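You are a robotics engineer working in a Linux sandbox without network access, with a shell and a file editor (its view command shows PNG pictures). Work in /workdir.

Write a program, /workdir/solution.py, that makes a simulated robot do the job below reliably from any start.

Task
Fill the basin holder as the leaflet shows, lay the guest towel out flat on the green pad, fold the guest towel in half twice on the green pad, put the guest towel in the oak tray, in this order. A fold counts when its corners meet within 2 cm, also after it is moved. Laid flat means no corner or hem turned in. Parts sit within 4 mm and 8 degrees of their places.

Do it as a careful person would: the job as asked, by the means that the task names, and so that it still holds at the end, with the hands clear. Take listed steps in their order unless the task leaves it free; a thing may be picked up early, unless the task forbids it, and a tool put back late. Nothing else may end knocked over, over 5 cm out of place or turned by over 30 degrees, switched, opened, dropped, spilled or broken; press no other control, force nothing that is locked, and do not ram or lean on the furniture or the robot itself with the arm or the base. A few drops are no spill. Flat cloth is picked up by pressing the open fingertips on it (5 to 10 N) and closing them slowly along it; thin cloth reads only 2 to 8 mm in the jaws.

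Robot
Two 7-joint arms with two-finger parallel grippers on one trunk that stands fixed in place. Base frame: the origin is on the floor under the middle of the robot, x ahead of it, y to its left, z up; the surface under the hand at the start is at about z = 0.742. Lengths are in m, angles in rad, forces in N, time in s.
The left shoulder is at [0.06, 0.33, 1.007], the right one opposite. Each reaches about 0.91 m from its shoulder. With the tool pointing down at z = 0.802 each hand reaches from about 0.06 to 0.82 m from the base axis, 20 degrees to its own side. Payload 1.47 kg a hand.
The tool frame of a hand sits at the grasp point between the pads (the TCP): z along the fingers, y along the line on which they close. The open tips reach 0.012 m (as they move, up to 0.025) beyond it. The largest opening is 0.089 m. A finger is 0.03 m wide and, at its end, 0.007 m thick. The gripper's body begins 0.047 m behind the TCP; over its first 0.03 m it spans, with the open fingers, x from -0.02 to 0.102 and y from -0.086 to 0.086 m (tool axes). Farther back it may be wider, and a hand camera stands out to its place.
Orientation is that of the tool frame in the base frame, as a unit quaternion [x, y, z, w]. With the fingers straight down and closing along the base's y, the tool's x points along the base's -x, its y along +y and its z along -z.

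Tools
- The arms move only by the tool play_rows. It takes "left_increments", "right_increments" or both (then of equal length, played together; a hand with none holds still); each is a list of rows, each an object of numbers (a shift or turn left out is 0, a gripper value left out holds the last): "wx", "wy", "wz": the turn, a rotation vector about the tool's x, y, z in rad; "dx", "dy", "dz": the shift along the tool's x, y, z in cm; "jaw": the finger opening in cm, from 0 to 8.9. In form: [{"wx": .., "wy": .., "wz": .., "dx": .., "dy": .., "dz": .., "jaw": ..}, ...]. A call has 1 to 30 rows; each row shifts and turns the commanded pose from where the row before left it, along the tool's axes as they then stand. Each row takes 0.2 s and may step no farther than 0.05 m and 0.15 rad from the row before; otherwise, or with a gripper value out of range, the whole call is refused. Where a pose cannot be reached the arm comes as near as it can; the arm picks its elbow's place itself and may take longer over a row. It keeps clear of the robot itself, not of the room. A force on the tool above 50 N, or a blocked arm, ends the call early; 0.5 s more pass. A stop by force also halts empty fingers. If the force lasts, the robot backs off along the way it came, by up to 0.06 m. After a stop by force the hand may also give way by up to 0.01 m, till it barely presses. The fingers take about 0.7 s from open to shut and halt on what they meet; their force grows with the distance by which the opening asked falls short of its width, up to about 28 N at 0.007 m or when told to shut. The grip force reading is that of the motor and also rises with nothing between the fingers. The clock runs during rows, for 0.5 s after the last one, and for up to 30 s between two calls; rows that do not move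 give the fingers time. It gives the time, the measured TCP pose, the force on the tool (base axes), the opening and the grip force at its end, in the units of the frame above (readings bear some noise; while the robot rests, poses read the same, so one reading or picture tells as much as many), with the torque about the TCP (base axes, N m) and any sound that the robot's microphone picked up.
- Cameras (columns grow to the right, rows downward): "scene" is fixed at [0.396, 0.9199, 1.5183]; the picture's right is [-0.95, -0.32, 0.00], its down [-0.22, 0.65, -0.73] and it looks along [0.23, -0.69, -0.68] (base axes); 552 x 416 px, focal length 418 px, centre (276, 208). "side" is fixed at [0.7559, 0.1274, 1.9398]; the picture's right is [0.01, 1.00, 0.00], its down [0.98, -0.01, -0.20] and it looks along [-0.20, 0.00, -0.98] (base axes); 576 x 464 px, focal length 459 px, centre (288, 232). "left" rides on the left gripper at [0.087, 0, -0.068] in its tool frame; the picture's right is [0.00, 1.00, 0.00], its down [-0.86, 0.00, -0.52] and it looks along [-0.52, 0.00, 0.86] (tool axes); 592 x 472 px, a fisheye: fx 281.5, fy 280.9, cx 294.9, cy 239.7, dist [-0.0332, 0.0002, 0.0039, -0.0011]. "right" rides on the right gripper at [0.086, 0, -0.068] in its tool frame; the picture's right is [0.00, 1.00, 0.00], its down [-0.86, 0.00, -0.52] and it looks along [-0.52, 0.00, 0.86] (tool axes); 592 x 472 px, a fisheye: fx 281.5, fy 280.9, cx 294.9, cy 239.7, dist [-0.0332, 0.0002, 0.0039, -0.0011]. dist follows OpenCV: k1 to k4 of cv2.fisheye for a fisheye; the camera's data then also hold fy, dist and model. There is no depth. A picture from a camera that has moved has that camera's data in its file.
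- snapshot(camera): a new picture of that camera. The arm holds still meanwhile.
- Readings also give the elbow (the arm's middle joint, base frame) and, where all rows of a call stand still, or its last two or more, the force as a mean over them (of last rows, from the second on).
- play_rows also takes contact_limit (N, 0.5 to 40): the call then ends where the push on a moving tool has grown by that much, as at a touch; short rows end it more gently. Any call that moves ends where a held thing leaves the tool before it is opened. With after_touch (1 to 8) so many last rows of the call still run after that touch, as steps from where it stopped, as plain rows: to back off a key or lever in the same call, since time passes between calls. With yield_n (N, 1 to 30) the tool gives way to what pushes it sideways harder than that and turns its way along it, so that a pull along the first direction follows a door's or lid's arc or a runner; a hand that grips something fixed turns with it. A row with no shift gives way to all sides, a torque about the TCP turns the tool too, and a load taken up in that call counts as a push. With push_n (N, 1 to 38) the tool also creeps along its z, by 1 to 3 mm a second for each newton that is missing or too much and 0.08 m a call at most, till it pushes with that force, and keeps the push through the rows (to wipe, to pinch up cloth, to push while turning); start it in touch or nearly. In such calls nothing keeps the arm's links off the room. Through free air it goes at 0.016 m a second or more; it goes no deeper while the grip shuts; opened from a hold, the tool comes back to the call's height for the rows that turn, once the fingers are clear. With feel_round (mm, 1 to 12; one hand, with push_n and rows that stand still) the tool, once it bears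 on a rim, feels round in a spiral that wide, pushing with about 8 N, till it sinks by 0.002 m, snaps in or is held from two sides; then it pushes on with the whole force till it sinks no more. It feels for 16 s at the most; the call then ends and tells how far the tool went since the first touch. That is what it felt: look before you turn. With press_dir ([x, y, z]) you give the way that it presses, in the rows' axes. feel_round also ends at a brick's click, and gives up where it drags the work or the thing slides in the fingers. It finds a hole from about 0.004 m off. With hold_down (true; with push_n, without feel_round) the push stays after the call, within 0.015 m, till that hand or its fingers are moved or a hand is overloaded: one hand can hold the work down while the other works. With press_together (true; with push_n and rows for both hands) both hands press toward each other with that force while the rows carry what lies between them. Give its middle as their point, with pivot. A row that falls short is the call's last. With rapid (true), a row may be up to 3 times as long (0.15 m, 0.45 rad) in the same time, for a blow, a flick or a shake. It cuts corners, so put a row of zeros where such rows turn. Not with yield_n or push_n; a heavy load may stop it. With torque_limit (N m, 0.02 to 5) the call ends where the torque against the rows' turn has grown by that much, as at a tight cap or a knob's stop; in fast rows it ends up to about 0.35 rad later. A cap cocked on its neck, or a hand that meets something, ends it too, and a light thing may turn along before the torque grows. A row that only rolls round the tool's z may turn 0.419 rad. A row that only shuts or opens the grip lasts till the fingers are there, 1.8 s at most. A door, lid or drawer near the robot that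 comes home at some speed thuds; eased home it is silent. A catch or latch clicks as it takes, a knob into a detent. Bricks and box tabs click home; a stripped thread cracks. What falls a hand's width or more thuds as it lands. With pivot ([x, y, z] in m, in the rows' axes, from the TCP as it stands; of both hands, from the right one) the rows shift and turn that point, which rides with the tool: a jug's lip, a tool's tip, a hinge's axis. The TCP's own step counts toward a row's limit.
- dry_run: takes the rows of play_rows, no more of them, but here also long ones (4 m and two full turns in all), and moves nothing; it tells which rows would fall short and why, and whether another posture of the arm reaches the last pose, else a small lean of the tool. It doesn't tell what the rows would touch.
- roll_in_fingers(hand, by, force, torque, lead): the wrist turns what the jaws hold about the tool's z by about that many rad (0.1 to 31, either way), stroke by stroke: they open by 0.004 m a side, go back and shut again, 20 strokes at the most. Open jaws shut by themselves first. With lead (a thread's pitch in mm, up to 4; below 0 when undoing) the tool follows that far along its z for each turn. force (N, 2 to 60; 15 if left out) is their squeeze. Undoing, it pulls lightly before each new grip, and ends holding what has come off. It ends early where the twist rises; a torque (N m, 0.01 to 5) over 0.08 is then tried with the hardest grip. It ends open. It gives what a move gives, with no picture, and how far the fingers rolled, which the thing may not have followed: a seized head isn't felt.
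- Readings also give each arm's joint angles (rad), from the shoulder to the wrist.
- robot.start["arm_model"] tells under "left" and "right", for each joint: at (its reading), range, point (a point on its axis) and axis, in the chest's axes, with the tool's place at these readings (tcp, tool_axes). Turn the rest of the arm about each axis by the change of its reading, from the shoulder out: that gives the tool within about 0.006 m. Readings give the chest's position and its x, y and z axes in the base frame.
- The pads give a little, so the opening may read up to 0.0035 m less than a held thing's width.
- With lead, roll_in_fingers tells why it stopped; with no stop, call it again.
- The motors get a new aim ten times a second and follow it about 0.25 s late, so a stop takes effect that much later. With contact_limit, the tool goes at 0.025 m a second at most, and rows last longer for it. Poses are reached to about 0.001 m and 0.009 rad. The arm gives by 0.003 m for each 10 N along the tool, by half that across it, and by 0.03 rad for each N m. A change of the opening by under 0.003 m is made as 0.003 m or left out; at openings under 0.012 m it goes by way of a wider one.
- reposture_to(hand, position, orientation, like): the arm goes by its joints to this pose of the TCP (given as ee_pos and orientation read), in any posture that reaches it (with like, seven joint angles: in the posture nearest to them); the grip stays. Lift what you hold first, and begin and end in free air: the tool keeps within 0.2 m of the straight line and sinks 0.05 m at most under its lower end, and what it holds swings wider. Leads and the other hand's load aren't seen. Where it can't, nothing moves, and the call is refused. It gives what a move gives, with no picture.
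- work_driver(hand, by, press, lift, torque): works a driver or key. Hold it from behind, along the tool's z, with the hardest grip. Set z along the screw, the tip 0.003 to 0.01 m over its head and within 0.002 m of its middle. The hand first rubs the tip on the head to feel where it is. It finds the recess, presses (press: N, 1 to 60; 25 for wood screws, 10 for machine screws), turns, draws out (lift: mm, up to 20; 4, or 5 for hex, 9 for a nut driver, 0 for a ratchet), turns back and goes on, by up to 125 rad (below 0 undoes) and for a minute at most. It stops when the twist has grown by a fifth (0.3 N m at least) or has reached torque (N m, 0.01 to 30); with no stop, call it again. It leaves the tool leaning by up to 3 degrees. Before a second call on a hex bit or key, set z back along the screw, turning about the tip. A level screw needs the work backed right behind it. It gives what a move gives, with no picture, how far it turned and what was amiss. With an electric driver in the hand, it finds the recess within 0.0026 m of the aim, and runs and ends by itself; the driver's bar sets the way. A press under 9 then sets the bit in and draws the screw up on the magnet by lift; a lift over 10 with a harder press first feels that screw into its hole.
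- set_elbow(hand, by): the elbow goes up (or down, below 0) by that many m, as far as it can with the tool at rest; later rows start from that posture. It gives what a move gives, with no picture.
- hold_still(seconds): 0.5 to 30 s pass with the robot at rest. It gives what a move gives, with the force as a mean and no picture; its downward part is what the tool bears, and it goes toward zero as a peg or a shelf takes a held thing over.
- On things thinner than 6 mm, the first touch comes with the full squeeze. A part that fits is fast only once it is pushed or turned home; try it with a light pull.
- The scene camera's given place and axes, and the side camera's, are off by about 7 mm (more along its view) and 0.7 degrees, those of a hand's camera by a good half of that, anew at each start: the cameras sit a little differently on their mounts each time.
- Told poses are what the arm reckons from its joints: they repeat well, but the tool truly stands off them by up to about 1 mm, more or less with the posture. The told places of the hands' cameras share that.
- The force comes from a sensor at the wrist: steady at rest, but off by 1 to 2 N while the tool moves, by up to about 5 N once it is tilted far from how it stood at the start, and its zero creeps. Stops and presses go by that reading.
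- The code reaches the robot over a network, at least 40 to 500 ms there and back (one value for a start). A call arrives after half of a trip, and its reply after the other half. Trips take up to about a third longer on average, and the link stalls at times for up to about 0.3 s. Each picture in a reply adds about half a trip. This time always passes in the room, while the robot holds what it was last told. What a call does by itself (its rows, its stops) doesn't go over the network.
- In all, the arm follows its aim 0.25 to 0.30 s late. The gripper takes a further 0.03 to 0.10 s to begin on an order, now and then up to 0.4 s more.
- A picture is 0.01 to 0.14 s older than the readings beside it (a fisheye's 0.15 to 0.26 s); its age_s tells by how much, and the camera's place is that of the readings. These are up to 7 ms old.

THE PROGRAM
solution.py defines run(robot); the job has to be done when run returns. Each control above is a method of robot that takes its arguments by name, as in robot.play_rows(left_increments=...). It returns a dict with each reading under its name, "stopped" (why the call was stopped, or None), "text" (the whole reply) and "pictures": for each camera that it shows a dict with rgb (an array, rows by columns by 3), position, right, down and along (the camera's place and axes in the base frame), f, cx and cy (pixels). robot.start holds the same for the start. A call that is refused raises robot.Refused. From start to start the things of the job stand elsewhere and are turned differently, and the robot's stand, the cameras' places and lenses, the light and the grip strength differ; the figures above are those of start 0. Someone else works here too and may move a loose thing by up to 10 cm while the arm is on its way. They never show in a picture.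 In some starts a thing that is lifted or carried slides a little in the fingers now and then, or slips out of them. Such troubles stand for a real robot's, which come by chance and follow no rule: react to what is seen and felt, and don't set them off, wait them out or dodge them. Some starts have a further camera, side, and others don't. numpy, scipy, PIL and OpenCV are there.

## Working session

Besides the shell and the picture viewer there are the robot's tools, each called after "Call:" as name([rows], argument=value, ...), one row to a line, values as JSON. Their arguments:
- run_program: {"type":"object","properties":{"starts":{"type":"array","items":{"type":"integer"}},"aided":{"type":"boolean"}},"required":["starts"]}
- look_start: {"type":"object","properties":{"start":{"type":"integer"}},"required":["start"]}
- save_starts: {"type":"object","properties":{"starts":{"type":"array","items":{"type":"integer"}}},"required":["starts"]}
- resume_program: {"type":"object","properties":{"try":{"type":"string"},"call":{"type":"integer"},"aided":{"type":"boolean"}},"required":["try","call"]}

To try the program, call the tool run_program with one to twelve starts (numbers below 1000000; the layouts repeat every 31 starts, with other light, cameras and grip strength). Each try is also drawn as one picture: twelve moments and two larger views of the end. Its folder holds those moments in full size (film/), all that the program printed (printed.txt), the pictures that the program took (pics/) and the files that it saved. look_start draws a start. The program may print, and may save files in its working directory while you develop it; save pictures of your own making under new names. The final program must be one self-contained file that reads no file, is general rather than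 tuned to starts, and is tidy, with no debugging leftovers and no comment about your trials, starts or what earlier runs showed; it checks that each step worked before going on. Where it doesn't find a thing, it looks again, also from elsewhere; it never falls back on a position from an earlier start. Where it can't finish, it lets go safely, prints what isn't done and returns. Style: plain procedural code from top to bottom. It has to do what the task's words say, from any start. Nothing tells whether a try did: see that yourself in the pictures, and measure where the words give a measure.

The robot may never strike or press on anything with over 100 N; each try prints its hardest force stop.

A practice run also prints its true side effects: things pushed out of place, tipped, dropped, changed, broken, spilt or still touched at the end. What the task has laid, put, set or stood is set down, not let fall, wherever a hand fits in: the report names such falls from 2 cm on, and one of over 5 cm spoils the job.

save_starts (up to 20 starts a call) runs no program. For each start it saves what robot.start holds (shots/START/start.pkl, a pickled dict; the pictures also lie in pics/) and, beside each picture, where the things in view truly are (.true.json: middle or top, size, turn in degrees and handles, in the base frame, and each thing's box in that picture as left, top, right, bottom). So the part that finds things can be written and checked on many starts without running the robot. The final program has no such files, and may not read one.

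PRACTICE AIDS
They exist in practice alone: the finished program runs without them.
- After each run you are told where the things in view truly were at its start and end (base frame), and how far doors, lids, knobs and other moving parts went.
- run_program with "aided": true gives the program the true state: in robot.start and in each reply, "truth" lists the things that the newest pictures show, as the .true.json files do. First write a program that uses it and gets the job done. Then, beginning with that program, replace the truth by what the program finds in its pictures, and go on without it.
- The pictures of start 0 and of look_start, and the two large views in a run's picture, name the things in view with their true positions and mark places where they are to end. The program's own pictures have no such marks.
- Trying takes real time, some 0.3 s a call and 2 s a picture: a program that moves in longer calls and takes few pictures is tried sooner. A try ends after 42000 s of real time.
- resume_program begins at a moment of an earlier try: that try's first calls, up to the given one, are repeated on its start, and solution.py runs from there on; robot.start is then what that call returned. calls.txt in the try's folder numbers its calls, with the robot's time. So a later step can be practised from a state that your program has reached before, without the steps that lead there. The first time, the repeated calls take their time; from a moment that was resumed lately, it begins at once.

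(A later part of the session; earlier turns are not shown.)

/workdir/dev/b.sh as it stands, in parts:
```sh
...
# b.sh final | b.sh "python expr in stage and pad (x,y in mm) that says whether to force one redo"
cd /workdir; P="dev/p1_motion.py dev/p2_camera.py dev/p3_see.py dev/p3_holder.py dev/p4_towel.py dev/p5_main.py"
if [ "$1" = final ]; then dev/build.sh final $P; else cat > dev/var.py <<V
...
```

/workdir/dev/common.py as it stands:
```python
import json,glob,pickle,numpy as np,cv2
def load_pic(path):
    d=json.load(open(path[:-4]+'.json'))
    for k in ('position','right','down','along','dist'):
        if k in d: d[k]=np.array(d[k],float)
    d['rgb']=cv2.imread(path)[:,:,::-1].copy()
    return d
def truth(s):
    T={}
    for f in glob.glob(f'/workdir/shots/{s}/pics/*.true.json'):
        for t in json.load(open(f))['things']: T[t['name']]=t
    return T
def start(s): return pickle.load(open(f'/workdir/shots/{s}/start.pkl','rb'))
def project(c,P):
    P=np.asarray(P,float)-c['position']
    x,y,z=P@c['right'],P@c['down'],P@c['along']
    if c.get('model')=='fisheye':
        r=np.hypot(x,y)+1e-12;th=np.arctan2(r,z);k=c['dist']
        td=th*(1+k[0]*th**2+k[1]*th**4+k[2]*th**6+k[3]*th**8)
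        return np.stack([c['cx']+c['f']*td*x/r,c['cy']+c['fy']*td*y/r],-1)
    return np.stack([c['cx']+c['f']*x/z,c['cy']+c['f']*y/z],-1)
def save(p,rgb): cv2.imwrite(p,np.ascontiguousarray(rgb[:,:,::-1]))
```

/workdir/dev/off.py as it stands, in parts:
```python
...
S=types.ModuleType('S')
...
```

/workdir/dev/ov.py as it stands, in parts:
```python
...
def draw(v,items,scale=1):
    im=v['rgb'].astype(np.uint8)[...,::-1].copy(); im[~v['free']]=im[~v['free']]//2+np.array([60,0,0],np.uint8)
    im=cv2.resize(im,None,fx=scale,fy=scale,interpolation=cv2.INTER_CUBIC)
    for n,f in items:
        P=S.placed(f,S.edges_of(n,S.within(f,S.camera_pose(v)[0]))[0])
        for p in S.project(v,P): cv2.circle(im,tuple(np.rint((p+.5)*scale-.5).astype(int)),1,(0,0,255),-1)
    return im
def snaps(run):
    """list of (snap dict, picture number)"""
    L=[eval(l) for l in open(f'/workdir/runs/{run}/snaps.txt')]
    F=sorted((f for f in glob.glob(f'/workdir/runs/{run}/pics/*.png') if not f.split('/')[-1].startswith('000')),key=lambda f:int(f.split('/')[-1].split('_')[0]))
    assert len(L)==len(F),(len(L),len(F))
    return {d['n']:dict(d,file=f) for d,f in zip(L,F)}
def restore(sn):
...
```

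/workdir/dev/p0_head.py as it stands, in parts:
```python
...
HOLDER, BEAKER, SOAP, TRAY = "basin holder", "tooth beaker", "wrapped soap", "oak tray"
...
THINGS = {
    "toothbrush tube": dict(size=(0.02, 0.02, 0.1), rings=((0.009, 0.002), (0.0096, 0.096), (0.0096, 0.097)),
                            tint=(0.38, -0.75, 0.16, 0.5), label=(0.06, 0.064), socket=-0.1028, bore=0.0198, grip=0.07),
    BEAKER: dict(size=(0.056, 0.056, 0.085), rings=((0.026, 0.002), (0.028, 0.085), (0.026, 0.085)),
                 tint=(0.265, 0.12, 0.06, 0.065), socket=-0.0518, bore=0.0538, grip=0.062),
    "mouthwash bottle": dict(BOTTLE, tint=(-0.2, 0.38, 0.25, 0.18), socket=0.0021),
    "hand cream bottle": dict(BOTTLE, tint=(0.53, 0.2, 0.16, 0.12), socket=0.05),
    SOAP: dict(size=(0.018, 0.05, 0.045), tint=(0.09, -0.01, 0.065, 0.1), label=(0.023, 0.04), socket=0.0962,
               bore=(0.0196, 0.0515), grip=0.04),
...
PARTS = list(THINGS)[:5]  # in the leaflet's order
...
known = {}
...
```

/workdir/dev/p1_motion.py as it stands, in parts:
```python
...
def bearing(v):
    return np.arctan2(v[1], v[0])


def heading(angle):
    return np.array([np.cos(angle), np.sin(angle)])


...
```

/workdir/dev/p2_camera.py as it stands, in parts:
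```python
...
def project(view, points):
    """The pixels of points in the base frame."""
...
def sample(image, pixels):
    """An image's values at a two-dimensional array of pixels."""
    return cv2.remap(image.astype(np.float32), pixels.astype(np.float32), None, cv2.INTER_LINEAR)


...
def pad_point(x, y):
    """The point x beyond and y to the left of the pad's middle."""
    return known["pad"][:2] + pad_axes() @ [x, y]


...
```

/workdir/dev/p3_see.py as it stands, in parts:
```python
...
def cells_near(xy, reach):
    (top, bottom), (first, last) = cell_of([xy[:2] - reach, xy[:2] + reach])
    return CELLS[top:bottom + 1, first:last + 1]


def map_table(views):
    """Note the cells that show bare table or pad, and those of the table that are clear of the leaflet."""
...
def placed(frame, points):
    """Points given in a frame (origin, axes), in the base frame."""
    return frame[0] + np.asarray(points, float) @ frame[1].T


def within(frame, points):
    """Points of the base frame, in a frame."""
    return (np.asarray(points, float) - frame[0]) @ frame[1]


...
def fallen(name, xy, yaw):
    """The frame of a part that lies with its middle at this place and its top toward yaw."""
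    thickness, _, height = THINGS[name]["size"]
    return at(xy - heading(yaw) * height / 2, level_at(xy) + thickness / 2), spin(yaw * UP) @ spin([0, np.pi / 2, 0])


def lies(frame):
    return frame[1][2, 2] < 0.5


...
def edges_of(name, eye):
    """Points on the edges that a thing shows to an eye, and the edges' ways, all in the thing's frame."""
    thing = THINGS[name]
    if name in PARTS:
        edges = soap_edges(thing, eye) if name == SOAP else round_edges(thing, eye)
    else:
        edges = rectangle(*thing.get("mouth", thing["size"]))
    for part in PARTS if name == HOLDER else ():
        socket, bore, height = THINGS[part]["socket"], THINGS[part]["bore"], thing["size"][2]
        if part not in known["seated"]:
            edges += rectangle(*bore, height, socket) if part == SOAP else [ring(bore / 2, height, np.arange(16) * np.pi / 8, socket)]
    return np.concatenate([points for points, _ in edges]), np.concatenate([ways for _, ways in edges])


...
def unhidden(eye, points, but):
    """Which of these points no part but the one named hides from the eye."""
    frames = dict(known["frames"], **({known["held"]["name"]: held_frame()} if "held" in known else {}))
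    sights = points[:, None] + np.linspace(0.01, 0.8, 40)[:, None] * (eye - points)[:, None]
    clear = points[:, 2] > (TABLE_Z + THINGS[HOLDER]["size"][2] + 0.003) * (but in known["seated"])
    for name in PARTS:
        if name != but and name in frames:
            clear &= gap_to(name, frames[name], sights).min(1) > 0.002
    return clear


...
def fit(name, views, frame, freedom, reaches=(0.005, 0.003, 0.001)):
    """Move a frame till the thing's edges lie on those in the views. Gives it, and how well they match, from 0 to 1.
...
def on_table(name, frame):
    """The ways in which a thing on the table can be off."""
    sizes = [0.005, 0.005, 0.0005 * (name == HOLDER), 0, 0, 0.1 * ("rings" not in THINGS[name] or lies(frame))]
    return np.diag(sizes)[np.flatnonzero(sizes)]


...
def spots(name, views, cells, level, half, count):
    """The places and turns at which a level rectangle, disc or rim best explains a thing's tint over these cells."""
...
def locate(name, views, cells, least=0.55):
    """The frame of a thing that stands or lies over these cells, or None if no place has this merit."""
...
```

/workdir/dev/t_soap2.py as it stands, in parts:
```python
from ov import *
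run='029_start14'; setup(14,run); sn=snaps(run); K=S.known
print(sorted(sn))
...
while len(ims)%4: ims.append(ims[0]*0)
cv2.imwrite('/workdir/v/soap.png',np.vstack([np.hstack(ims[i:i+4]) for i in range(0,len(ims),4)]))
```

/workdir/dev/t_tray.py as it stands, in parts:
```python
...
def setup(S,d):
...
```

```bash
cd /workdir; cat dev/off.py dev/t_slips.py dev/t_see2.py; cat dev/dbg.py | head -90
```

```text
# offline harness: from off import *  -> S (namespace of the program's parts)
import sys,re,glob,types; sys.path.insert(0,'/workdir/dev')
from common import load_pic,truth,start
from mont import mont
import numpy as np,cv2
np.set_printoptions(precision=4,suppress=True,linewidth=200)
S=types.ModuleType('S')
import os
src=''.join(open(f'/workdir/dev/{n}.py').read() for n in('p0_head','p1_motion','p2_camera','p3_see','p3_holder','p4_towel') if os.path.exists(f'/workdir/dev/{n}.py'))
S.dbg=lambda *a:None; S.dbg_state=S.dbg_map=S.dbg_fit=S.dbg_truth=S.dbg
exec(compile(src,'S','exec'),S.__dict__)
def setup(s=0,run=None):
    class R: pass
    R.start=start(s if s<40 else s%31); S.wake(R)
    if run:
        v=np.array(eval(re.findall(r'calibrated (\[[^\]]*\])',open(f'/workdir/runs/{run}/log.txt').read())[0]))/1000
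        S.known['pad']=v[:3]; S.known['mount']={'left':v[3:9],'right':v[9:15]}
def views(run,hand='left'):
    return [dict(S.view_of(hand,load_pic(f)),file=f[-12:-4]) for f in sorted(glob.glob(f'/workdir/runs/{run}/pics/*_{hand}.png'))]
# pictures of stock-taking after mishaps in the unaided runs
import sys,glob,json,numpy as np,cv2
sys.path.insert(0,'/workdir/dev'); from mont import mont
ims=[];labs=[]
for r in sys.argv[2:]:
    d='/workdir/runs/'+r
    L=sorted(glob.glob(d+'/pics/*_left.json'),key=lambda f:int(f.split('/')[-1].split('_')[0]))
    R=sorted(int(f.split('/')[-1].split('_')[0]) for f in glob.glob(d+'/pics/*_right.json'))
    first_towel=[n for n in R if n>20][0] if [n for n in R if n>20] else 999
    k=0
    for f in L:
        n=int(f.split('/')[-1].split('_')[0]); j=json.load(open(f)); p=np.array(j['position'])
        if 20<n<first_towel and np.linalg.norm(p-REF)<.01 if (REF:=np.array(json.load(open(L[4]))['position'])) is not None else 0:
            ims.append(cv2.imread(f[:-5]+'.png')[60:460,60:540]); labs.append(f'{r} {n}')
mont(ims,sys.argv[1],6,.66,labs); print(len(ims))
import sys,time; sys.path.insert(0,'/workdir/dev')
from ov import *
for s in map(int,sys.argv[1:]):
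    run=f'015_start{s}'; setup(s,run); Vs=views(run); T=truth(s); cells=S.cells_near(np.array([.63,.36]),.42)
    S.map_table(Vs[:6]); print('==',s)
    for sub in (Vs[:6],Vs[3:6]):
      S.known['frames']={}
      for n in [S.HOLDER]+S.PARTS:
        t0=time.time(); f=S.locate(n,sub,cells); R=sorted([(round(float(m),2),int(S.lies(g)),int(1000*np.linalg.norm((S.middle_of(n,g)-T[n]['centre'])[:2]))) for g,m in S.known['last']])[::-1]
        if f is not None: S.known['frames'][n]=f
        dy='' if f is None or 'rings' in S.THINGS[n] else round((np.degrees(S.bearing(f[1][:,0]))-T[n]['yaw']+90)%(180 if n==S.SOAP else 360)-90,1)
        print(n[:9],R[:3],dy,end=' | ')
      print(round(time.time()-t0,1))
import time as _time, pickle as _pickle
_D={'t0':_time.time(),'n':0,'truth':{}}
def dbg(*a):
    np.set_printoptions(precision=3,suppress=True,linewidth=200)
    with open('log.txt','a') as f: print(f"[{known['reply']['time']:.0f}/{_time.time()-_D['t0']:.0f} c{_D['n']}]",*a,file=f)
def dbg_reply(control,r):
    _D['n']+=1
    if 'left_ee_pos' in r:
        with open('joints.txt','a') as f: print(_D['n'],control,*[f"{h[0]} {np.round(r[h+'_ee_pos'],2).tolist()} {np.round(r[h+'_joint angles'],2).tolist()} e{r[h+'_elbow'][2]:.2f}".replace(', ',',') for h in HANDS],file=f)
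    if 'truth' in r: _D['truth'].update({t['name']:t for t in r['truth']})
    if control=='snapshot':
        with open('snaps.txt','a') as f: print(repr(dict(n=_D['n'],pose={h:[x.tolist() for x in pose(h)] for h in HANDS},open={h:opening(h) for h in HANDS},truth=[{k:v for k,v in t.items() if k not in('box','size')} for t in r.get('truth',[])],held={k:np.asarray(v).tolist() for k,v in known.get('held',{}).items()},frames={k:[x.tolist() for x in v] for k,v in known['frames'].items()},seated=known['seated'])),file=f)
    for line in r['text'].split('\n'):
        if not line.startswith(('time','left_','right_','chest','left joints','right joints','taken','stops so far')): dbg('   !',control,line[:150])
def dbg_state(tag,hands=None):
    r=known['reply'];t=_D['truth'].get('guest towel',{})
    dbg(tag,*[f"{h[0]}{np.round(r[h+'_ee_pos'],3).tolist()} F{r[h+'_force']} o{r[h+'_opening']*1000:.1f}" for h in (hands or HANDS)])
    if t: dbg('      T',str(t['own_corners']).replace(' ','').replace('0.','.'),t['lies_open'],t['top_z'],{k:v for k,v in t.items() if k not in('own_corners','lies_open','top_z','name','corners','centre','box')} or '')
def dbg_image(tag,im):
    cv2.imwrite(f"d{_D['n']:03d}_{tag}.png",np.ascontiguousarray(np.clip(im,0,255).astype(np.uint8)[...,::-1]))
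def dbg_dump(tag,obj):
    _pickle.dump(obj,open(f"d{_D['n']:03d}_{tag}.pkl",'wb'))


def dbg_map(cells):
    im=np.zeros(cells.shape+(3,),np.uint8); im[cells]=(170,100,190)
    px=lambda p:(int(round((p[1]-CELLS[0,0,1])/CELL)),int(round((p[0]-CELLS[0,0,0])/CELL)))
    cv2.polylines(im,[np.array([px(pad_point(a*PAD_HALF[0],b*PAD_HALF[1])) for a,b in((1,1),(1,-1),(-1,-1),(-1,1))])],True,(0,160,0),1)
    if cells.sum()>500:
        for t in tips_of(cells): cv2.circle(im,px(t['place']),3,(255,255,0),-1)
    for c in _D['truth'].get('guest towel',{}).get('own_corners',[]): cv2.circle(im,px(c),6,(0,255,255),1)
    dbg_image('map',im[::-1,::-1][70:420,60:560]); dbg_state('seen',[]) 


def dbg_fit(*a): pass
_N={'toothbrush tube':'tube','tooth beaker':'beak','mouthwash bottle':'blue','hand cream bottle':'pink','wrapped soap':'soap','basin holder':'hold'}
def dbg_truth(tag,name=None):
    out=[]
    for n in ([name] if name else _N):
        t=_D['truth'].get(n)
        f=held_frame() if known.get('held',{}).get('name')==n else known['frames'].get(n)
        if not t: continue
        e='?' if f is None else np.round(1000*(placed(f,[0,0,THINGS[n]['size'][2]/2])-t['centre'])).astype(int).tolist()
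        out.append(f"{_N[n]}{e}"+(f" tilt{t['tilt']} foot{t['foot_top_z'][0]}" if name or t['tilt']>3 else '')+(f" yaw{(np.degrees(bearing(f[1][:,0]))-t['yaw']+90)%180-90:.1f}" if f is not None and n in(SOAP,HOLDER) else ''))
    dbg(tag,'ERR',*out)


def dbg_fold(tag,cells=None):
    if tag=='flat': _D['flats']=_D.get('flats',0)+1
    t=_D['truth'].get('guest towel')
    s='' if cells is None else 'rect %s %.3f %.3f %.3f'%(np.round(rectangle_of(cells)[0],3).tolist(),bearing(rectangle_of(cells)[1])-np.pi/2,*rectangle_of(cells)[2:])
    if t:
        c=np.array(t['own_corners']); c=c[np.argsort(c[:,2])]
        d=np.linalg.norm(c[:,None,:2]-c[None,:,:2],axis=-1)
        if d.max()<.12: s+=' MAX %d rel %s'%(1000*d.max(),np.rint(1000*(c[1:,:2]-c[0,:2])).astype(int).tolist())
        else:
            for side in (c[c[:,1]>c[:,1].mean()],c[c[:,1]<=c[:,1].mean()]):
                if len(side)==2: s+=' pair %s'%np.rint(1000*(side[1]-side[0])).astype(int).tolist()
        s+=' open %s top %s'%(t['lies_open'],t['top_z'])
    dbg('==',tag,s)
```

```bash
cd /workdir; python3 - <<'E'
def sub(f,a,b):
    s=open(f).read(); assert s.count(a)==1,(f,a,s.count(a)); open(f,'w').write(s.replace(a,b))
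F='dev/p3_see.py'
sub(F,'''    if name in PARTS:
        guesses += [fallen(name, xy, yaw + turn) for xy, yaw in spots(name, views, cells, length * 0.7, [height / 2, width / 2], 2)
                    for turn in np.arange(0, 6, np.pi / 2 if name == SOAP else np.pi)]
''','''    if name == SOAP:  # lying, it shows best by its label, which is as white as the beaker
        guesses += [fallen(name, xy + (height / 2 - np.mean(thing["label"])) * heading(yaw + turn), yaw + turn)
                    for xy, yaw in spots(BEAKER, views, cells, length, [0.0085, 0.022], 4) for turn in (0, np.pi)]
    elif name in PARTS:
        guesses += [fallen(name, xy, yaw + turn) for xy, yaw in spots(name, views, cells, length * 0.7, [height / 2, width / 2], 2)
                    for turn in (0, np.pi)]
''')
sub(F,'''    """Which of these points no part but the one named hides from the eye."""''','''    """Which of these points neither the holder nor a part hides from the eye, but for the thing named."""''')
sub(F,'''    for name in PARTS:
        if name != but and name in frames:
''','''    for name in PARTS + [HOLDER] * (but not in known["seated"]):
        if name != but and name in frames:
''')
E
cat > dev/t_soap3.py <<'E'
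from ov import *
run='029_start14'; setup(14,run); sn=snaps(run); K=S.known
ns=sorted(n for n in sn if n>36)
def stock(n): return [restore(sn[k]) for k in ns[ns.index(n)-2:ns.index(n)+1]]
ims=[]
for n in eval(sys.argv[1]):
    V=stock(n); K.pop('table',None); S.map_table(V); K['frames'].pop(S.SOAP,None)
    t=[t for k in ns if k<=n for t in sn[k]['truth'] if t['name']==S.SOAP][-1]
    c=np.array(t['centre'])
    cells=S.cells_near(S.pad_point(0.03,0.36),0.43)
    f=S.locate(S.SOAP,V,cells)
    R=sorted(K['last'],key=lambda r:-r[1])
    print(n,c,t['yaw'],f is not None,[(round(float(m),2),int(S.lies(g)),np.rint(1000*(S.placed(g,[0,0,.0225])-c)[:2]).tolist(),round(np.degrees(S.bearing(g[1][:,2])))) for g,m in R[:3]])
    print('   ',[(xy.round(3).tolist(),round(y,2)) for xy,y in S.spots(S.BEAKER,V,cells,.018,[.0085,.022],4)])
    for v in V:
        p=S.project(v,c).astype(int)*4; im=np.pad(draw(v,[(S.SOAP,R[0][0])],4),((160,160),(160,160),(0,0)))[p[1]:p[1]+320,p[0]:p[0]+320]
        ims.append(im if im.shape[:2]==(320,320) else np.zeros((320,320,3),np.uint8))
cv2.imwrite('/workdir/v/soap.png',np.vstack([np.hstack(ims[i:i+6]) for i in range(0,len(ims),6)]))
E
cd dev; python3 t_soap3.py "[42,49,55,110,116,122]"
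```

```text
42 [0.587 0.214 0.751] -163.0 False [(0.46, 0, [-9.0, 25.0], 0), (0.45, 0, [2.0, 29.0], 0), (0.45, 0, [-9.0, 25.0], 0)]
    [([0.818, 0.648], np.float64(0.0)), ([0.9, 0.286], np.float64(0.27)), ([0.82, 0.626], np.float64(0.0)), ([0.872, 0.398], np.float64(0.27))]
49 [0.587 0.214 0.751] -163.0 False [(0.46, 0, [-10.0, 4.0], 0), (0.45, 0, [-9.0, 4.0], 0), (0.44, 0, [-9.0, 4.0], 0)]
    [([0.912, 0.746], np.float64(0.0)), ([0.816, 0.646], np.float64(0.0)), ([0.854, 0.472], np.float64(0.27)), ([0.864, 0.432], np.float64(0.27))]
55 [0.587 0.214 0.751] -163.0 False [(0.48, 0, [-9.0, -3.0], 0), (0.46, 0, [-4.0, -2.0], 0), (0.45, 0, [-9.0, -3.0], 0)]
    [([0.848, 0.494], np.float64(0.27)), ([0.9, 0.284], np.float64(0.27)), ([0.814, 0.644], np.float64(0.0)), ([0.894, 0.31], np.float64(0.27))]
110 [0.585 0.17  0.751] -175.0 False [(0.48, 0, [177.0, -159.0], 0), (0.44, 0, [180.0, -156.0], 0), (0.43, 0, [174.0, -153.0], 0)]
    [([0.818, 0.648], np.float64(0.0)), ([0.9, 0.286], np.float64(0.27)), ([0.82, 0.626], np.float64(0.0)), ([0.85, 0.488], np.float64(0.27))]
116 [0.585 0.17  0.751] -175.0 False [(0.48, 0, [74.0, 66.0], 0), (0.46, 0, [73.0, 66.0], 0), (0.46, 0, [73.0, 66.0], 0)]
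    [([0.816, 0.646], np.float64(0.0)), ([0.846, 0.502], np.float64(0.27)), ([0.834, 0.554], np.float64(0.27)), ([0.862, 0.438], np.float64(0.27))]
122 [0.585 0.17  0.751] -175.0 False [(0.45, 0, [-8.0, 2.0], 0), (0.39, 0, [-6.0, 2.0], 0), (0.37, 0, [-12.0, 1.0], 0)]
    [([0.9, 0.284], np.float64(0.27)), ([0.876, 0.382], np.float64(0.27)), ([0.862, 0.44], np.float64(0.27)), ([0.882, 0.358], np.float64(0.27))]
```

View /workdir/v/soap.png

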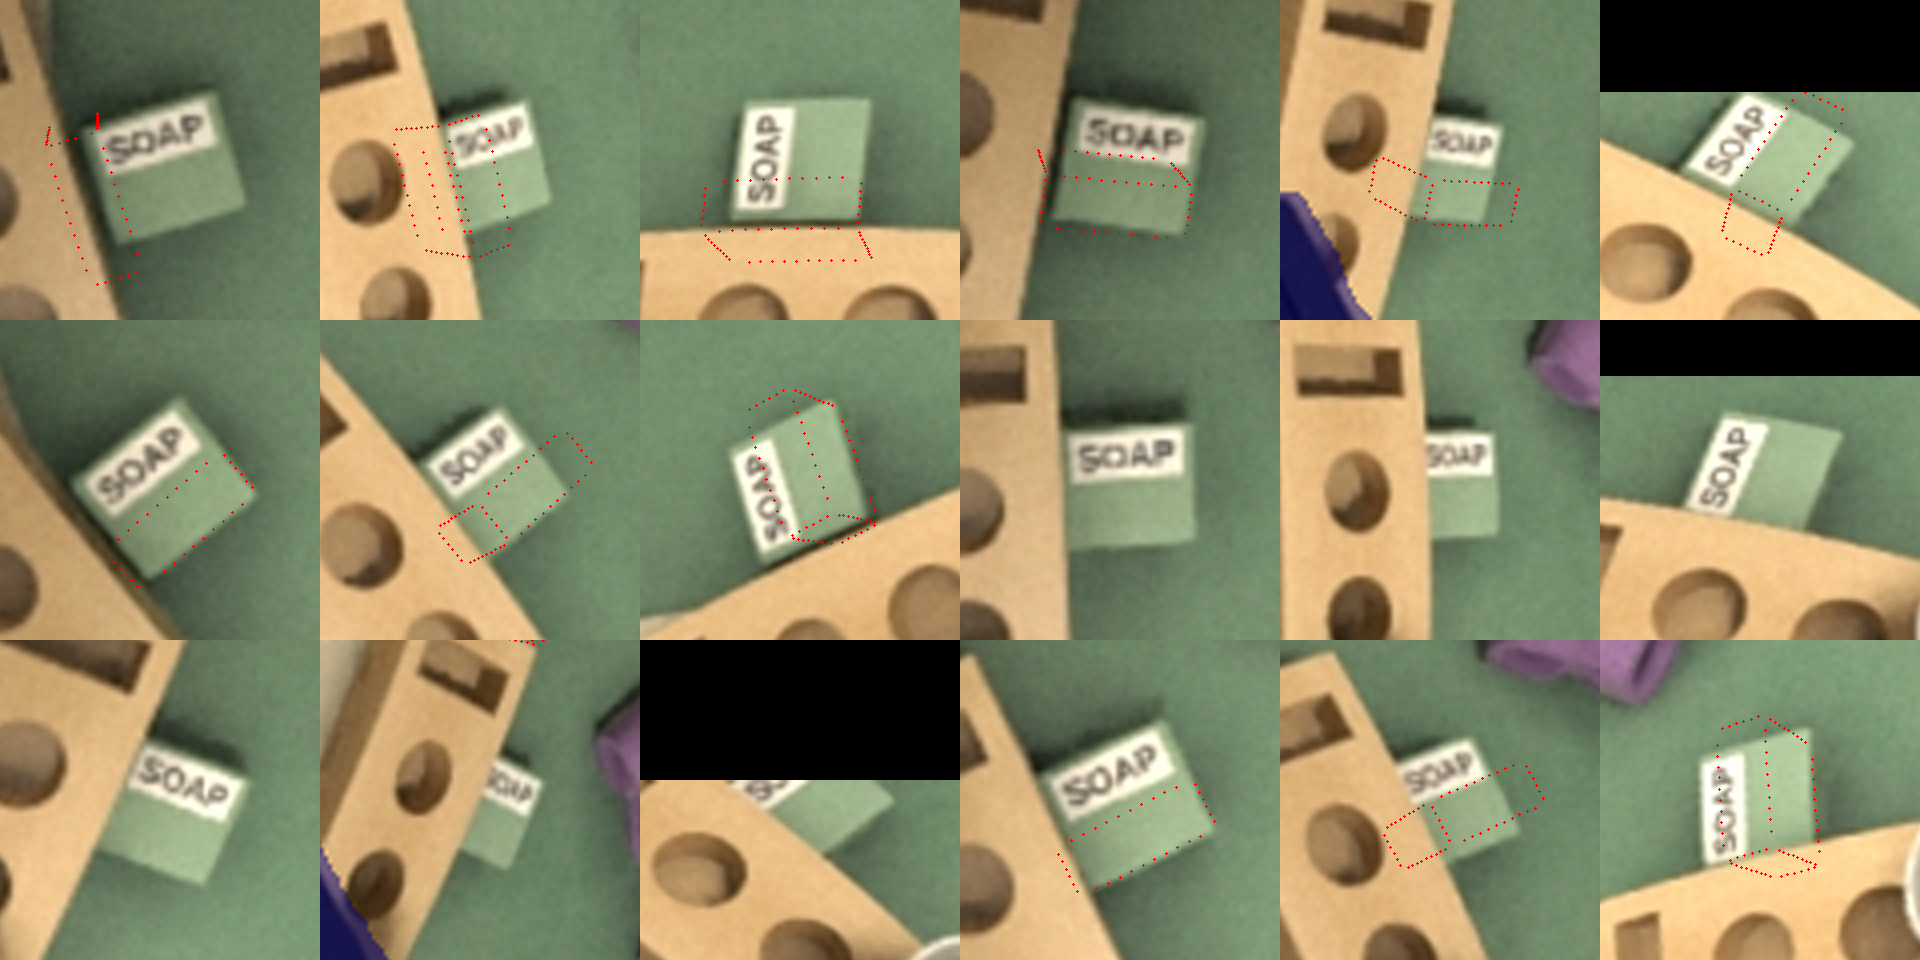

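```bash
cd /workdir; python3 - <<'E'
def sub(f,a,b):
    s=open(f).read(); assert s.count(a)==1,(f,a,s.count(a)); open(f,'w').write(s.replace(a,b))
F='dev/p3_see.py'
sub(F,'''    if name == SOAP:  # lying, it shows best by its label, which is as white as the beaker
        guesses += [fallen(name, xy + (height / 2 - np.mean(thing["label"])) * heading(yaw + turn), yaw + turn)
                    for xy, yaw in spots(BEAKER, views, cells, length, [0.0085, 0.022], 4) for turn in (0, np.pi)]
    elif name in PARTS:
        guesses += [fallen(name, xy, yaw + turn) for xy, yaw in spots(name, views, cells, length * 0.7, [height / 2, width / 2], 2)
                    for turn in (0, np.pi)]
''','''    if name in PARTS:
        level, plain = (length, thing["label"][0]) if name == SOAP else (0.7 * length, height)  # the soap's tint ends at its label
        guesses += [fallen(name, xy + (height - plain) / 2 * heading(yaw + turn), yaw + turn)
                    for xy, yaw in spots(name, views, cells, level, [plain / 2, width / 2], 2) for turn in (0, np.pi)]
''')
E
cd dev; sed -i 's/S.spots(S.BEAKER,V,cells,.018,\[.0085,.022\],4)/S.spots(S.SOAP,V,cells,.018,[.0115,.025],4)/' t_soap3.py; python3 t_soap3.py "[42,49,55,110,116,122]"
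```

```text
42 [0.587 0.214 0.751] -163.0 False [(0.5, 1, [-20.0, -5.0], -165), (0.5, 1, [-19.0, -5.0], -164), (0.49, 1, [-20.0, -5.0], -164)]
    [([0.576, 0.21], np.float64(0.24)), ([0.588, 0.188], np.float64(0.48)), ([0.774, -0.002], np.float64(0.72)), ([0.568, 0.234], np.float64(0.24))]
49 [0.587 0.214 0.751] -163.0 True [(0.58, 1, [2.0, 1.0], 17), (0.58, 1, [2.0, 1.0], 17), (0.5, 1, [1.0, 0.0], 17)]
    [([0.578, 0.208], np.float64(0.24)), ([0.776, -0.004], np.float64(0.72)), ([0.586, 0.184], np.float64(0.24)), ([0.566, 0.23], np.float64(0.48))]
55 [0.587 0.214 0.751] -163.0 True [(0.56, 1, [2.0, 2.0], 20), (0.56, 1, [2.0, 1.0], 20), (0.56, 1, [2.0, 1.0], 21)]
    [([0.578, 0.21], np.float64(0.24)), ([0.566, 0.232], np.float64(0.48)), ([0.586, 0.186], np.float64(0.24)), ([0.776, -0.002], np.float64(0.72))]
110 [0.585 0.17  0.751] -175.0 False [(0.48, 0, [177.0, -159.0], 0), (0.44, 0, [180.0, -156.0], 0), (0.43, 0, [174.0, -153.0], 0)]
    [([0.574, 0.166], np.float64(0.24)), ([0.582, 0.142], np.float64(0.24)), ([0.774, -0.002], np.float64(0.72)), ([0.584, 0.022], np.float64(2.64))]
116 [0.585 0.17  0.751] -175.0 False [(0.48, 0, [74.0, 66.0], 0), (0.46, 0, [73.0, 66.0], 0), (0.46, 0, [73.0, 66.0], 0)]
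    [([0.574, 0.164], np.float64(0.24)), ([0.776, -0.004], np.float64(0.72)), ([0.586, 0.142], np.float64(0.72)), ([0.666, 0.212], np.float64(3.12))]
122 [0.585 0.17  0.751] -175.0 False [(0.54, 1, [2.0, 3.0], 11), (0.52, 1, [2.0, 2.0], 9), (0.52, 1, [2.0, 3.0], 10)]
    [([0.574, 0.166], np.float64(0.24)), ([0.582, 0.142], np.float64(0.24)), ([0.574, 0.192], np.float64(0.0)), ([0.618, 0.172], np.float64(3.12))]
```

View /workdir/v/soap.png

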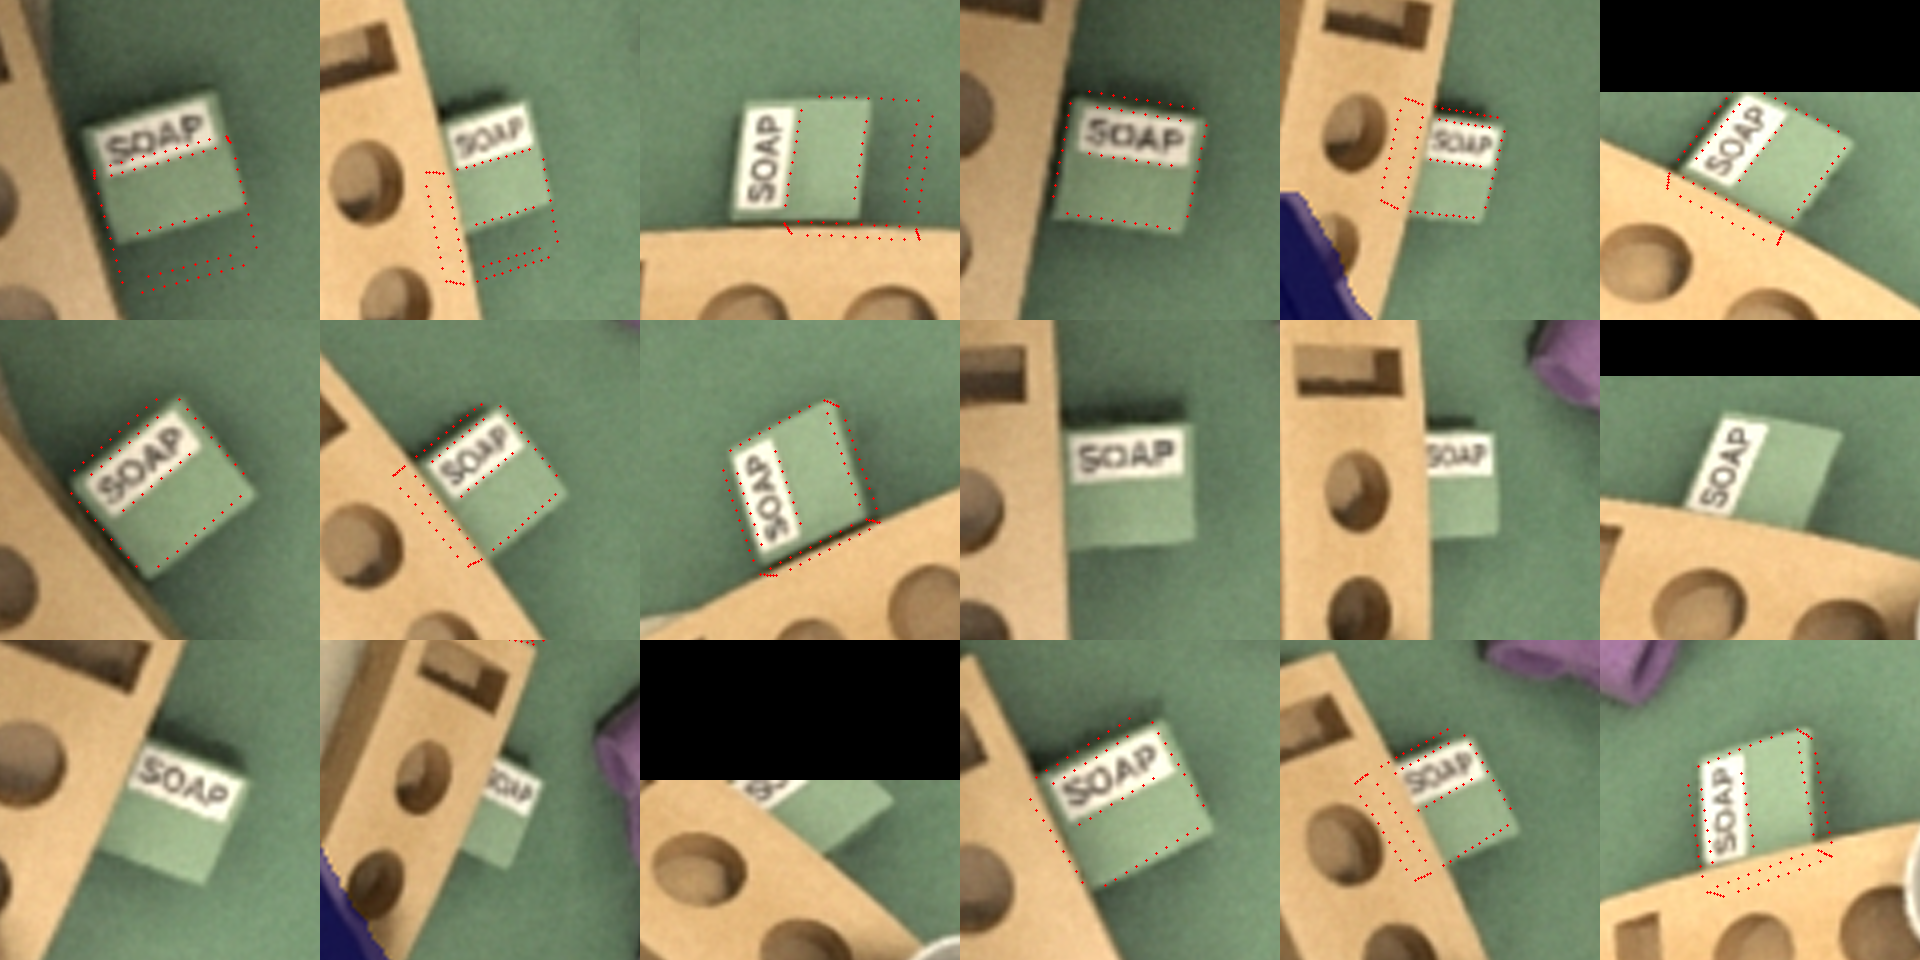

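```bash
cd /workdir/dev; cat > t_soap4.py <<'E'
from ov import *
run='029_start14'; setup(14,run); sn=snaps(run); K=S.known
ims=[]
for n in [37,42,45,51,55,106,110,112,118,122]:
    v=restore(sn[n])
    t=[t for k in sorted(sn) if k<=n for t in sn[k]['truth'] if t['name']==S.SOAP][-1]
    f=S.fallen(S.SOAP,np.array(t['centre'][:2]),np.radians(t['yaw']+180))
    z,y=np.mgrid[0.055:-0.01:-0.0002,0.035:-0.035:-0.0002]
    P=S.placed(f,np.stack([-0.009+0*z,y,z],-1)); im=S.sample(v['rgb'],S.project(v,P)).astype(np.uint8)[...,::-1].copy()
    red=S.sample(v['red'],S.project(v,P))[:,120:230].mean(1); L=S.sample(v['rgb'][...,0],S.project(v,P))[:,120:230].mean(1)
    w=z[:,0][red>0.155]; g=np.gradient(cv2.GaussianBlur(L[:,None],(0,0),2)[:,0])
    k=lambda lo,hi,s:z[:,0][np.argmax(s*g*((z[:,0]>lo)&(z[:,0]<hi)))]
    print(n,t,w.min().round(4),w.max().round(4),'edges',np.round([k(-.005,.005,-1),k(.018,.026,-1),k(.038,.044,1)],4))
    for zz in(0,.023,.04,.045): cv2.line(im,(0,int((.055-zz)/.0002)),(60,int((.055-zz)/.0002)),(0,0,255),1)
    ims.append(im)
cv2.imwrite('/workdir/v/soap.png',np.vstack([np.hstack(ims[:5]),np.hstack(ims[5:])]))
E
python3 t_soap4.py | cut -c1-400; grep -A12 '"wrapped soap"' ../shots/3/pics/*scene.true.json | head -40
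```

```text
37 {'name': 'wrapped soap', 'centre': [0.587, 0.214, 0.751], 'yaw': -163.0, 'tilt': 90, 'foot_top_z': [0.742, 0.76]} 0.0246 0.0432 edges [0.0002 0.0254 0.0426]
42 {'name': 'wrapped soap', 'centre': [0.587, 0.214, 0.751], 'yaw': -163.0, 'tilt': 90, 'foot_top_z': [0.742, 0.76]} 0.0256 0.044 edges [0.0006 0.0258 0.0438]
45 {'name': 'wrapped soap', 'centre': [0.587, 0.214, 0.751], 'yaw': -163.0, 'tilt': 90, 'foot_top_z': [0.742, 0.76]} 0.0248 0.0434 edges [0.0006 0.0258 0.043 ]
51 {'name': 'wrapped soap', 'centre': [0.587, 0.214, 0.751], 'yaw': -163.0, 'tilt': 90, 'foot_top_z': [0.742, 0.76]} 0.0248 0.0432 edges [0.0002 0.0256 0.0426]
55 {'name': 'wrapped soap', 'centre': [0.587, 0.214, 0.751], 'yaw': -163.0, 'tilt': 90, 'foot_top_z': [0.742, 0.76]} 0.026 0.0434 edges [0.0004 0.0258 0.0436]
106 {'name': 'wrapped soap', 'centre': [0.585, 0.17, 0.751], 'yaw': -175.0, 'tilt': 90, 'foot_top_z': [0.742, 0.76]} 0.025 0.0434 edges [0.0008 0.0258 0.0432]
110 {'name': 'wrapped soap', 'centre': [0.585, 0.17, 0.751], 'yaw': -175.0, 'tilt': 90, 'foot_top_z': [0.742, 0.76]} 0.0264 0.0438 edges [0.0006 0.0258 0.0438]
112 {'name': 'wrapped soap', 'centre': [0.585, 0.17, 0.751], 'yaw': -175.0, 'tilt': 90, 'foot_top_z': [0.742, 0.76]} 0.025 0.0432 edges [0.0006 0.0256 0.043 ]
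118 {'name': 'wrapped soap', 'centre': [0.585, 0.17, 0.751], 'yaw': -175.0, 'tilt': 90, 'foot_top_z': [0.742, 0.76]} 0.0254 0.0432 edges [0.0004 0.0258 0.043 ]
122 {'name': 'wrapped soap', 'centre': [0.585, 0.17, 0.751], 'yaw': -175.0, 'tilt': 90, 'foot_top_z': [0.742, 0.76]} 0.0262 0.0436 edges [0.     0.0258 0.0436]
{"time_s": 0.0, "things": [{"name": "basin holder", "centre": [0.633, 0.54, 0.755], "size": [0.243, 0.072, 0.03], "yaw": -75.0, "tilt": 0, "foot_top_z": [0.74, 0.77], "box": [223, 261, 273, 367]}, {"name": "toothbrush tube", "centre": [0.741, 0.345, 0.79], "size": [0.02, 0.02, 0.1], "yaw": -95.0, "tilt": 0, "foot_top_z": [0.74, 0.84], "box": [234, 208, 243, 245]}, {"name": "tooth beaker", "centre": [0.805, 0.382, 0.783], "size": [0.056, 0.055, 0.085], "yaw": -81.0, "tilt": 0, "foot_top_z": [0.74, 0.825], "box": [193, 211, 220, 253]}, {"name": "mouthwash bottle", "centre": [0.481, 0.598, 0.782], "size": [0.03, 0.03, 0.083], "yaw": -58.0, "tilt": 0, "foot_top_z": [0.74, 0.823], "box": [308, 325, 326, 365]}, {"name": "hand cream bottle", "centre": [0.493, 0.514, 0.782], "size": [0.03, 0.03, 0.083], "yaw": 172.0, "tilt": 0, "foot_top_z": [0.74, 0.823], "box": [314, 291, 331, 328]}, {"name": "wrapped soap", "centre": [0.494, 0.384, 0.762], "size": [0.018, 0.05, 0.045], "yaw": 156.0, "tilt": 0, "foot_top_z": [0.74, 0.785], "box": [326, 257, 347, 286]}, {"name": "guest towel", "centre": [0.576, 0.003, 0.764], "corners": [[0.499, 0.086, 0.745], [0.491, -0.077, 0.749], [0.727, -0.05, 0.749], [0.633, 0.091, 0.746]], "top_z": 0.802, "own_corners": [[0.483, -0.06, 0.745], [0.587, -0.071, 0.749], [0.727, -0.05, 0.749], [0.512, -0.042, 0.802]], "lies_open": 0.26, "box": [294, 156, 375, 201]}, {"name": "green pad", "top": [0.628, 0.05, 0.742], "size": [0.5, 0.44], "yaw":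 -90.0}, {"name": "towel tray", "top": [0.588, -0.34, 0.746], "size": [0.203, 0.318], "yaw": -90.0}, {"name": "oak tray", "centre": [0.588, -0.34, 0.754], "size": [0.215, 0.33, 0.028], "yaw": -90.0, "tilt": 0, "foot_top_z": [0.74, 0.768], "box": [304, 105, 378, 148]}]}
```

View /workdir/v/soap.png

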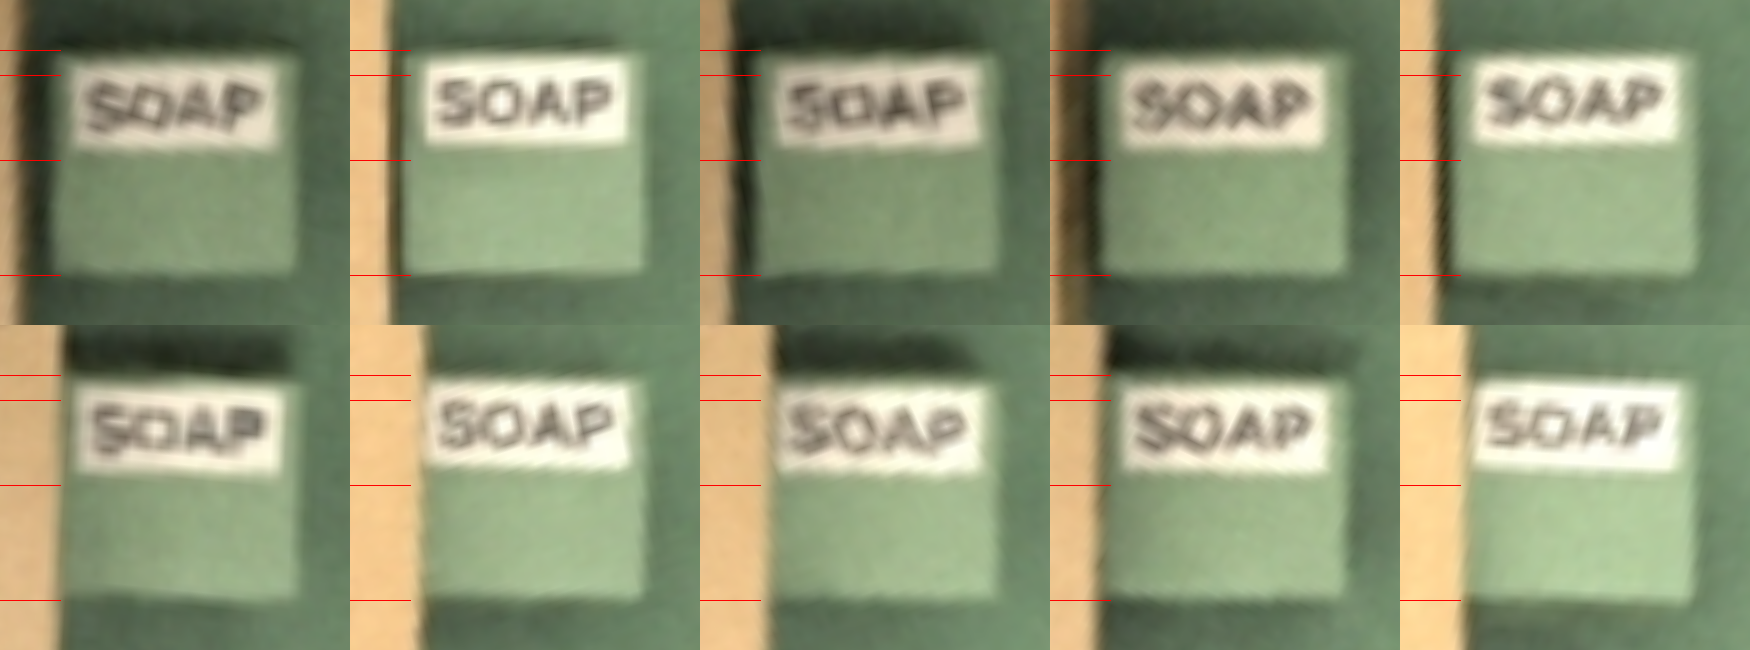

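```bash
cd /workdir; sed -i 's/label=(0.023, 0.04), socket=0.0962/label=(0.0255, 0.043), socket=0.0962/' dev/p0_head.py; cd dev; python3 t_soap3.py "[42,49,55,110,116,122]" | grep -v '^    '
cat > t_reg.py <<'E'
# regression of the soap's fit, old label against new, on the aided runs' pictures
from ov import *
K=S.known; rows=[]
for run in sorted(glob.glob('/workdir/runs/02[459]_start*')):
    run=run.split('/')[-1]; s=int(run.split('start')[1])
    try: setup(s,run); sn=snaps(run)
    except Exception as e: print(run,'skip'); continue
    for n in sorted(sn):
        if 'left' not in sn[n]['file'] or S.SOAP not in sn[n]['frames']: continue
        t=[t for t in sn[n]['truth'] if t['name']==S.SOAP]
        if not t or t[0]['tilt']>4: continue
        t=t[0]; c=np.array(t['centre'])
        if np.linalg.norm(np.array(sn[n]['pose']['left'][0])[:2]-c[:2])>.16 or sn[n]['pose']['left'][0][2]>.95: continue
        v=restore(sn[n]); seated=S.SOAP in K['seated']; f0=K['frames'][S.SOAP]
        if np.linalg.norm(f0[0][:2]-c[:2])>.006 or (not seated and np.linalg.norm(np.array(sn[n]['pose']['left'][0])[:2]-c[:2])>.06): continue
        out=[]
        for lab in((.023,.04),(.0255,.043)):
            S.THINGS[S.SOAP]['label']=lab
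            f,m=S.fit(S.SOAP,[v],f0,0.001*np.eye(6)[:2] if seated else S.on_table(S.SOAP,f0),(.003,.002,.001))
            e=S.within(f,c)[:2]*1000
            out+=[m,*e,(np.degrees(S.bearing(f[1][:,0]))-t['yaw']+90)%180-90]
        rows.append([seated]+out)
R=np.array(rows,float)
for k in(0,1):
    r=R[R[:,0]==k][:,1:]; print('seated' if k else 'standing',len(r))
    for nm,c in(('old',r[:,:4]),('new',r[:,4:])): print('  ',nm,'match min/10%/med',np.percentile(c[:,0],[0,10,50]).round(2),'rms x y yaw',np.sqrt((c[:,1:]**2).mean(0)).round(2),'max',np.abs(c[:,1:]).max(0).round(1))
E
python3 t_reg.py
```

```text
42 [0.587 0.214 0.751] -163.0 True [(0.66, 1, [-0.0, 0.0], 17), (0.65, 1, [-0.0, 1.0], 17), (0.65, 1, [-0.0, 1.0], 17)]
49 [0.587 0.214 0.751] -163.0 True [(0.67, 1, [0.0, 0.0], 17), (0.67, 1, [0.0, 0.0], 18), (0.67, 1, [0.0, 0.0], 17)]
55 [0.587 0.214 0.751] -163.0 True [(0.66, 1, [-6.0, 23.0], 14), (0.65, 1, [-6.0, 22.0], 14), (0.64, 1, [-7.0, 27.0], 13)]
110 [0.585 0.17  0.751] -175.0 False [(0.48, 0, [177.0, -159.0], 0), (0.44, 0, [180.0, -156.0], 0), (0.43, 0, [174.0, -153.0], 0)]
116 [0.585 0.17  0.751] -175.0 True [(0.68, 1, [0.0, 1.0], 5), (0.68, 1, [0.0, 1.0], 5), (0.68, 1, [0.0, 1.0], 5)]
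122 [0.585 0.17  0.751] -175.0 True [(0.6, 1, [0.0, 1.0], 4), (0.6, 1, [0.0, 1.0], 5), (0.6, 1, [0.0, 1.0], 4)]
standing 54
   old match min/10%/med [0.   0.63 0.73] rms x y yaw [1.15 0.86 0.94] max [2.4 2.3 3.4]
   new match min/10%/med [0.   0.62 0.68] rms x y yaw [0.86 0.87 1.17] max [2.7 2.3 3.4]
seated 58
   old match min/10%/med [0.49 0.55 0.69] rms x y yaw [1.4  1.08 0.51] max [4.4 3.2 1.3]
   new match min/10%/med [0.49 0.55 0.68] rms x y yaw [1.46 1.07 0.51] max [4.9 3.1 1.3]
```

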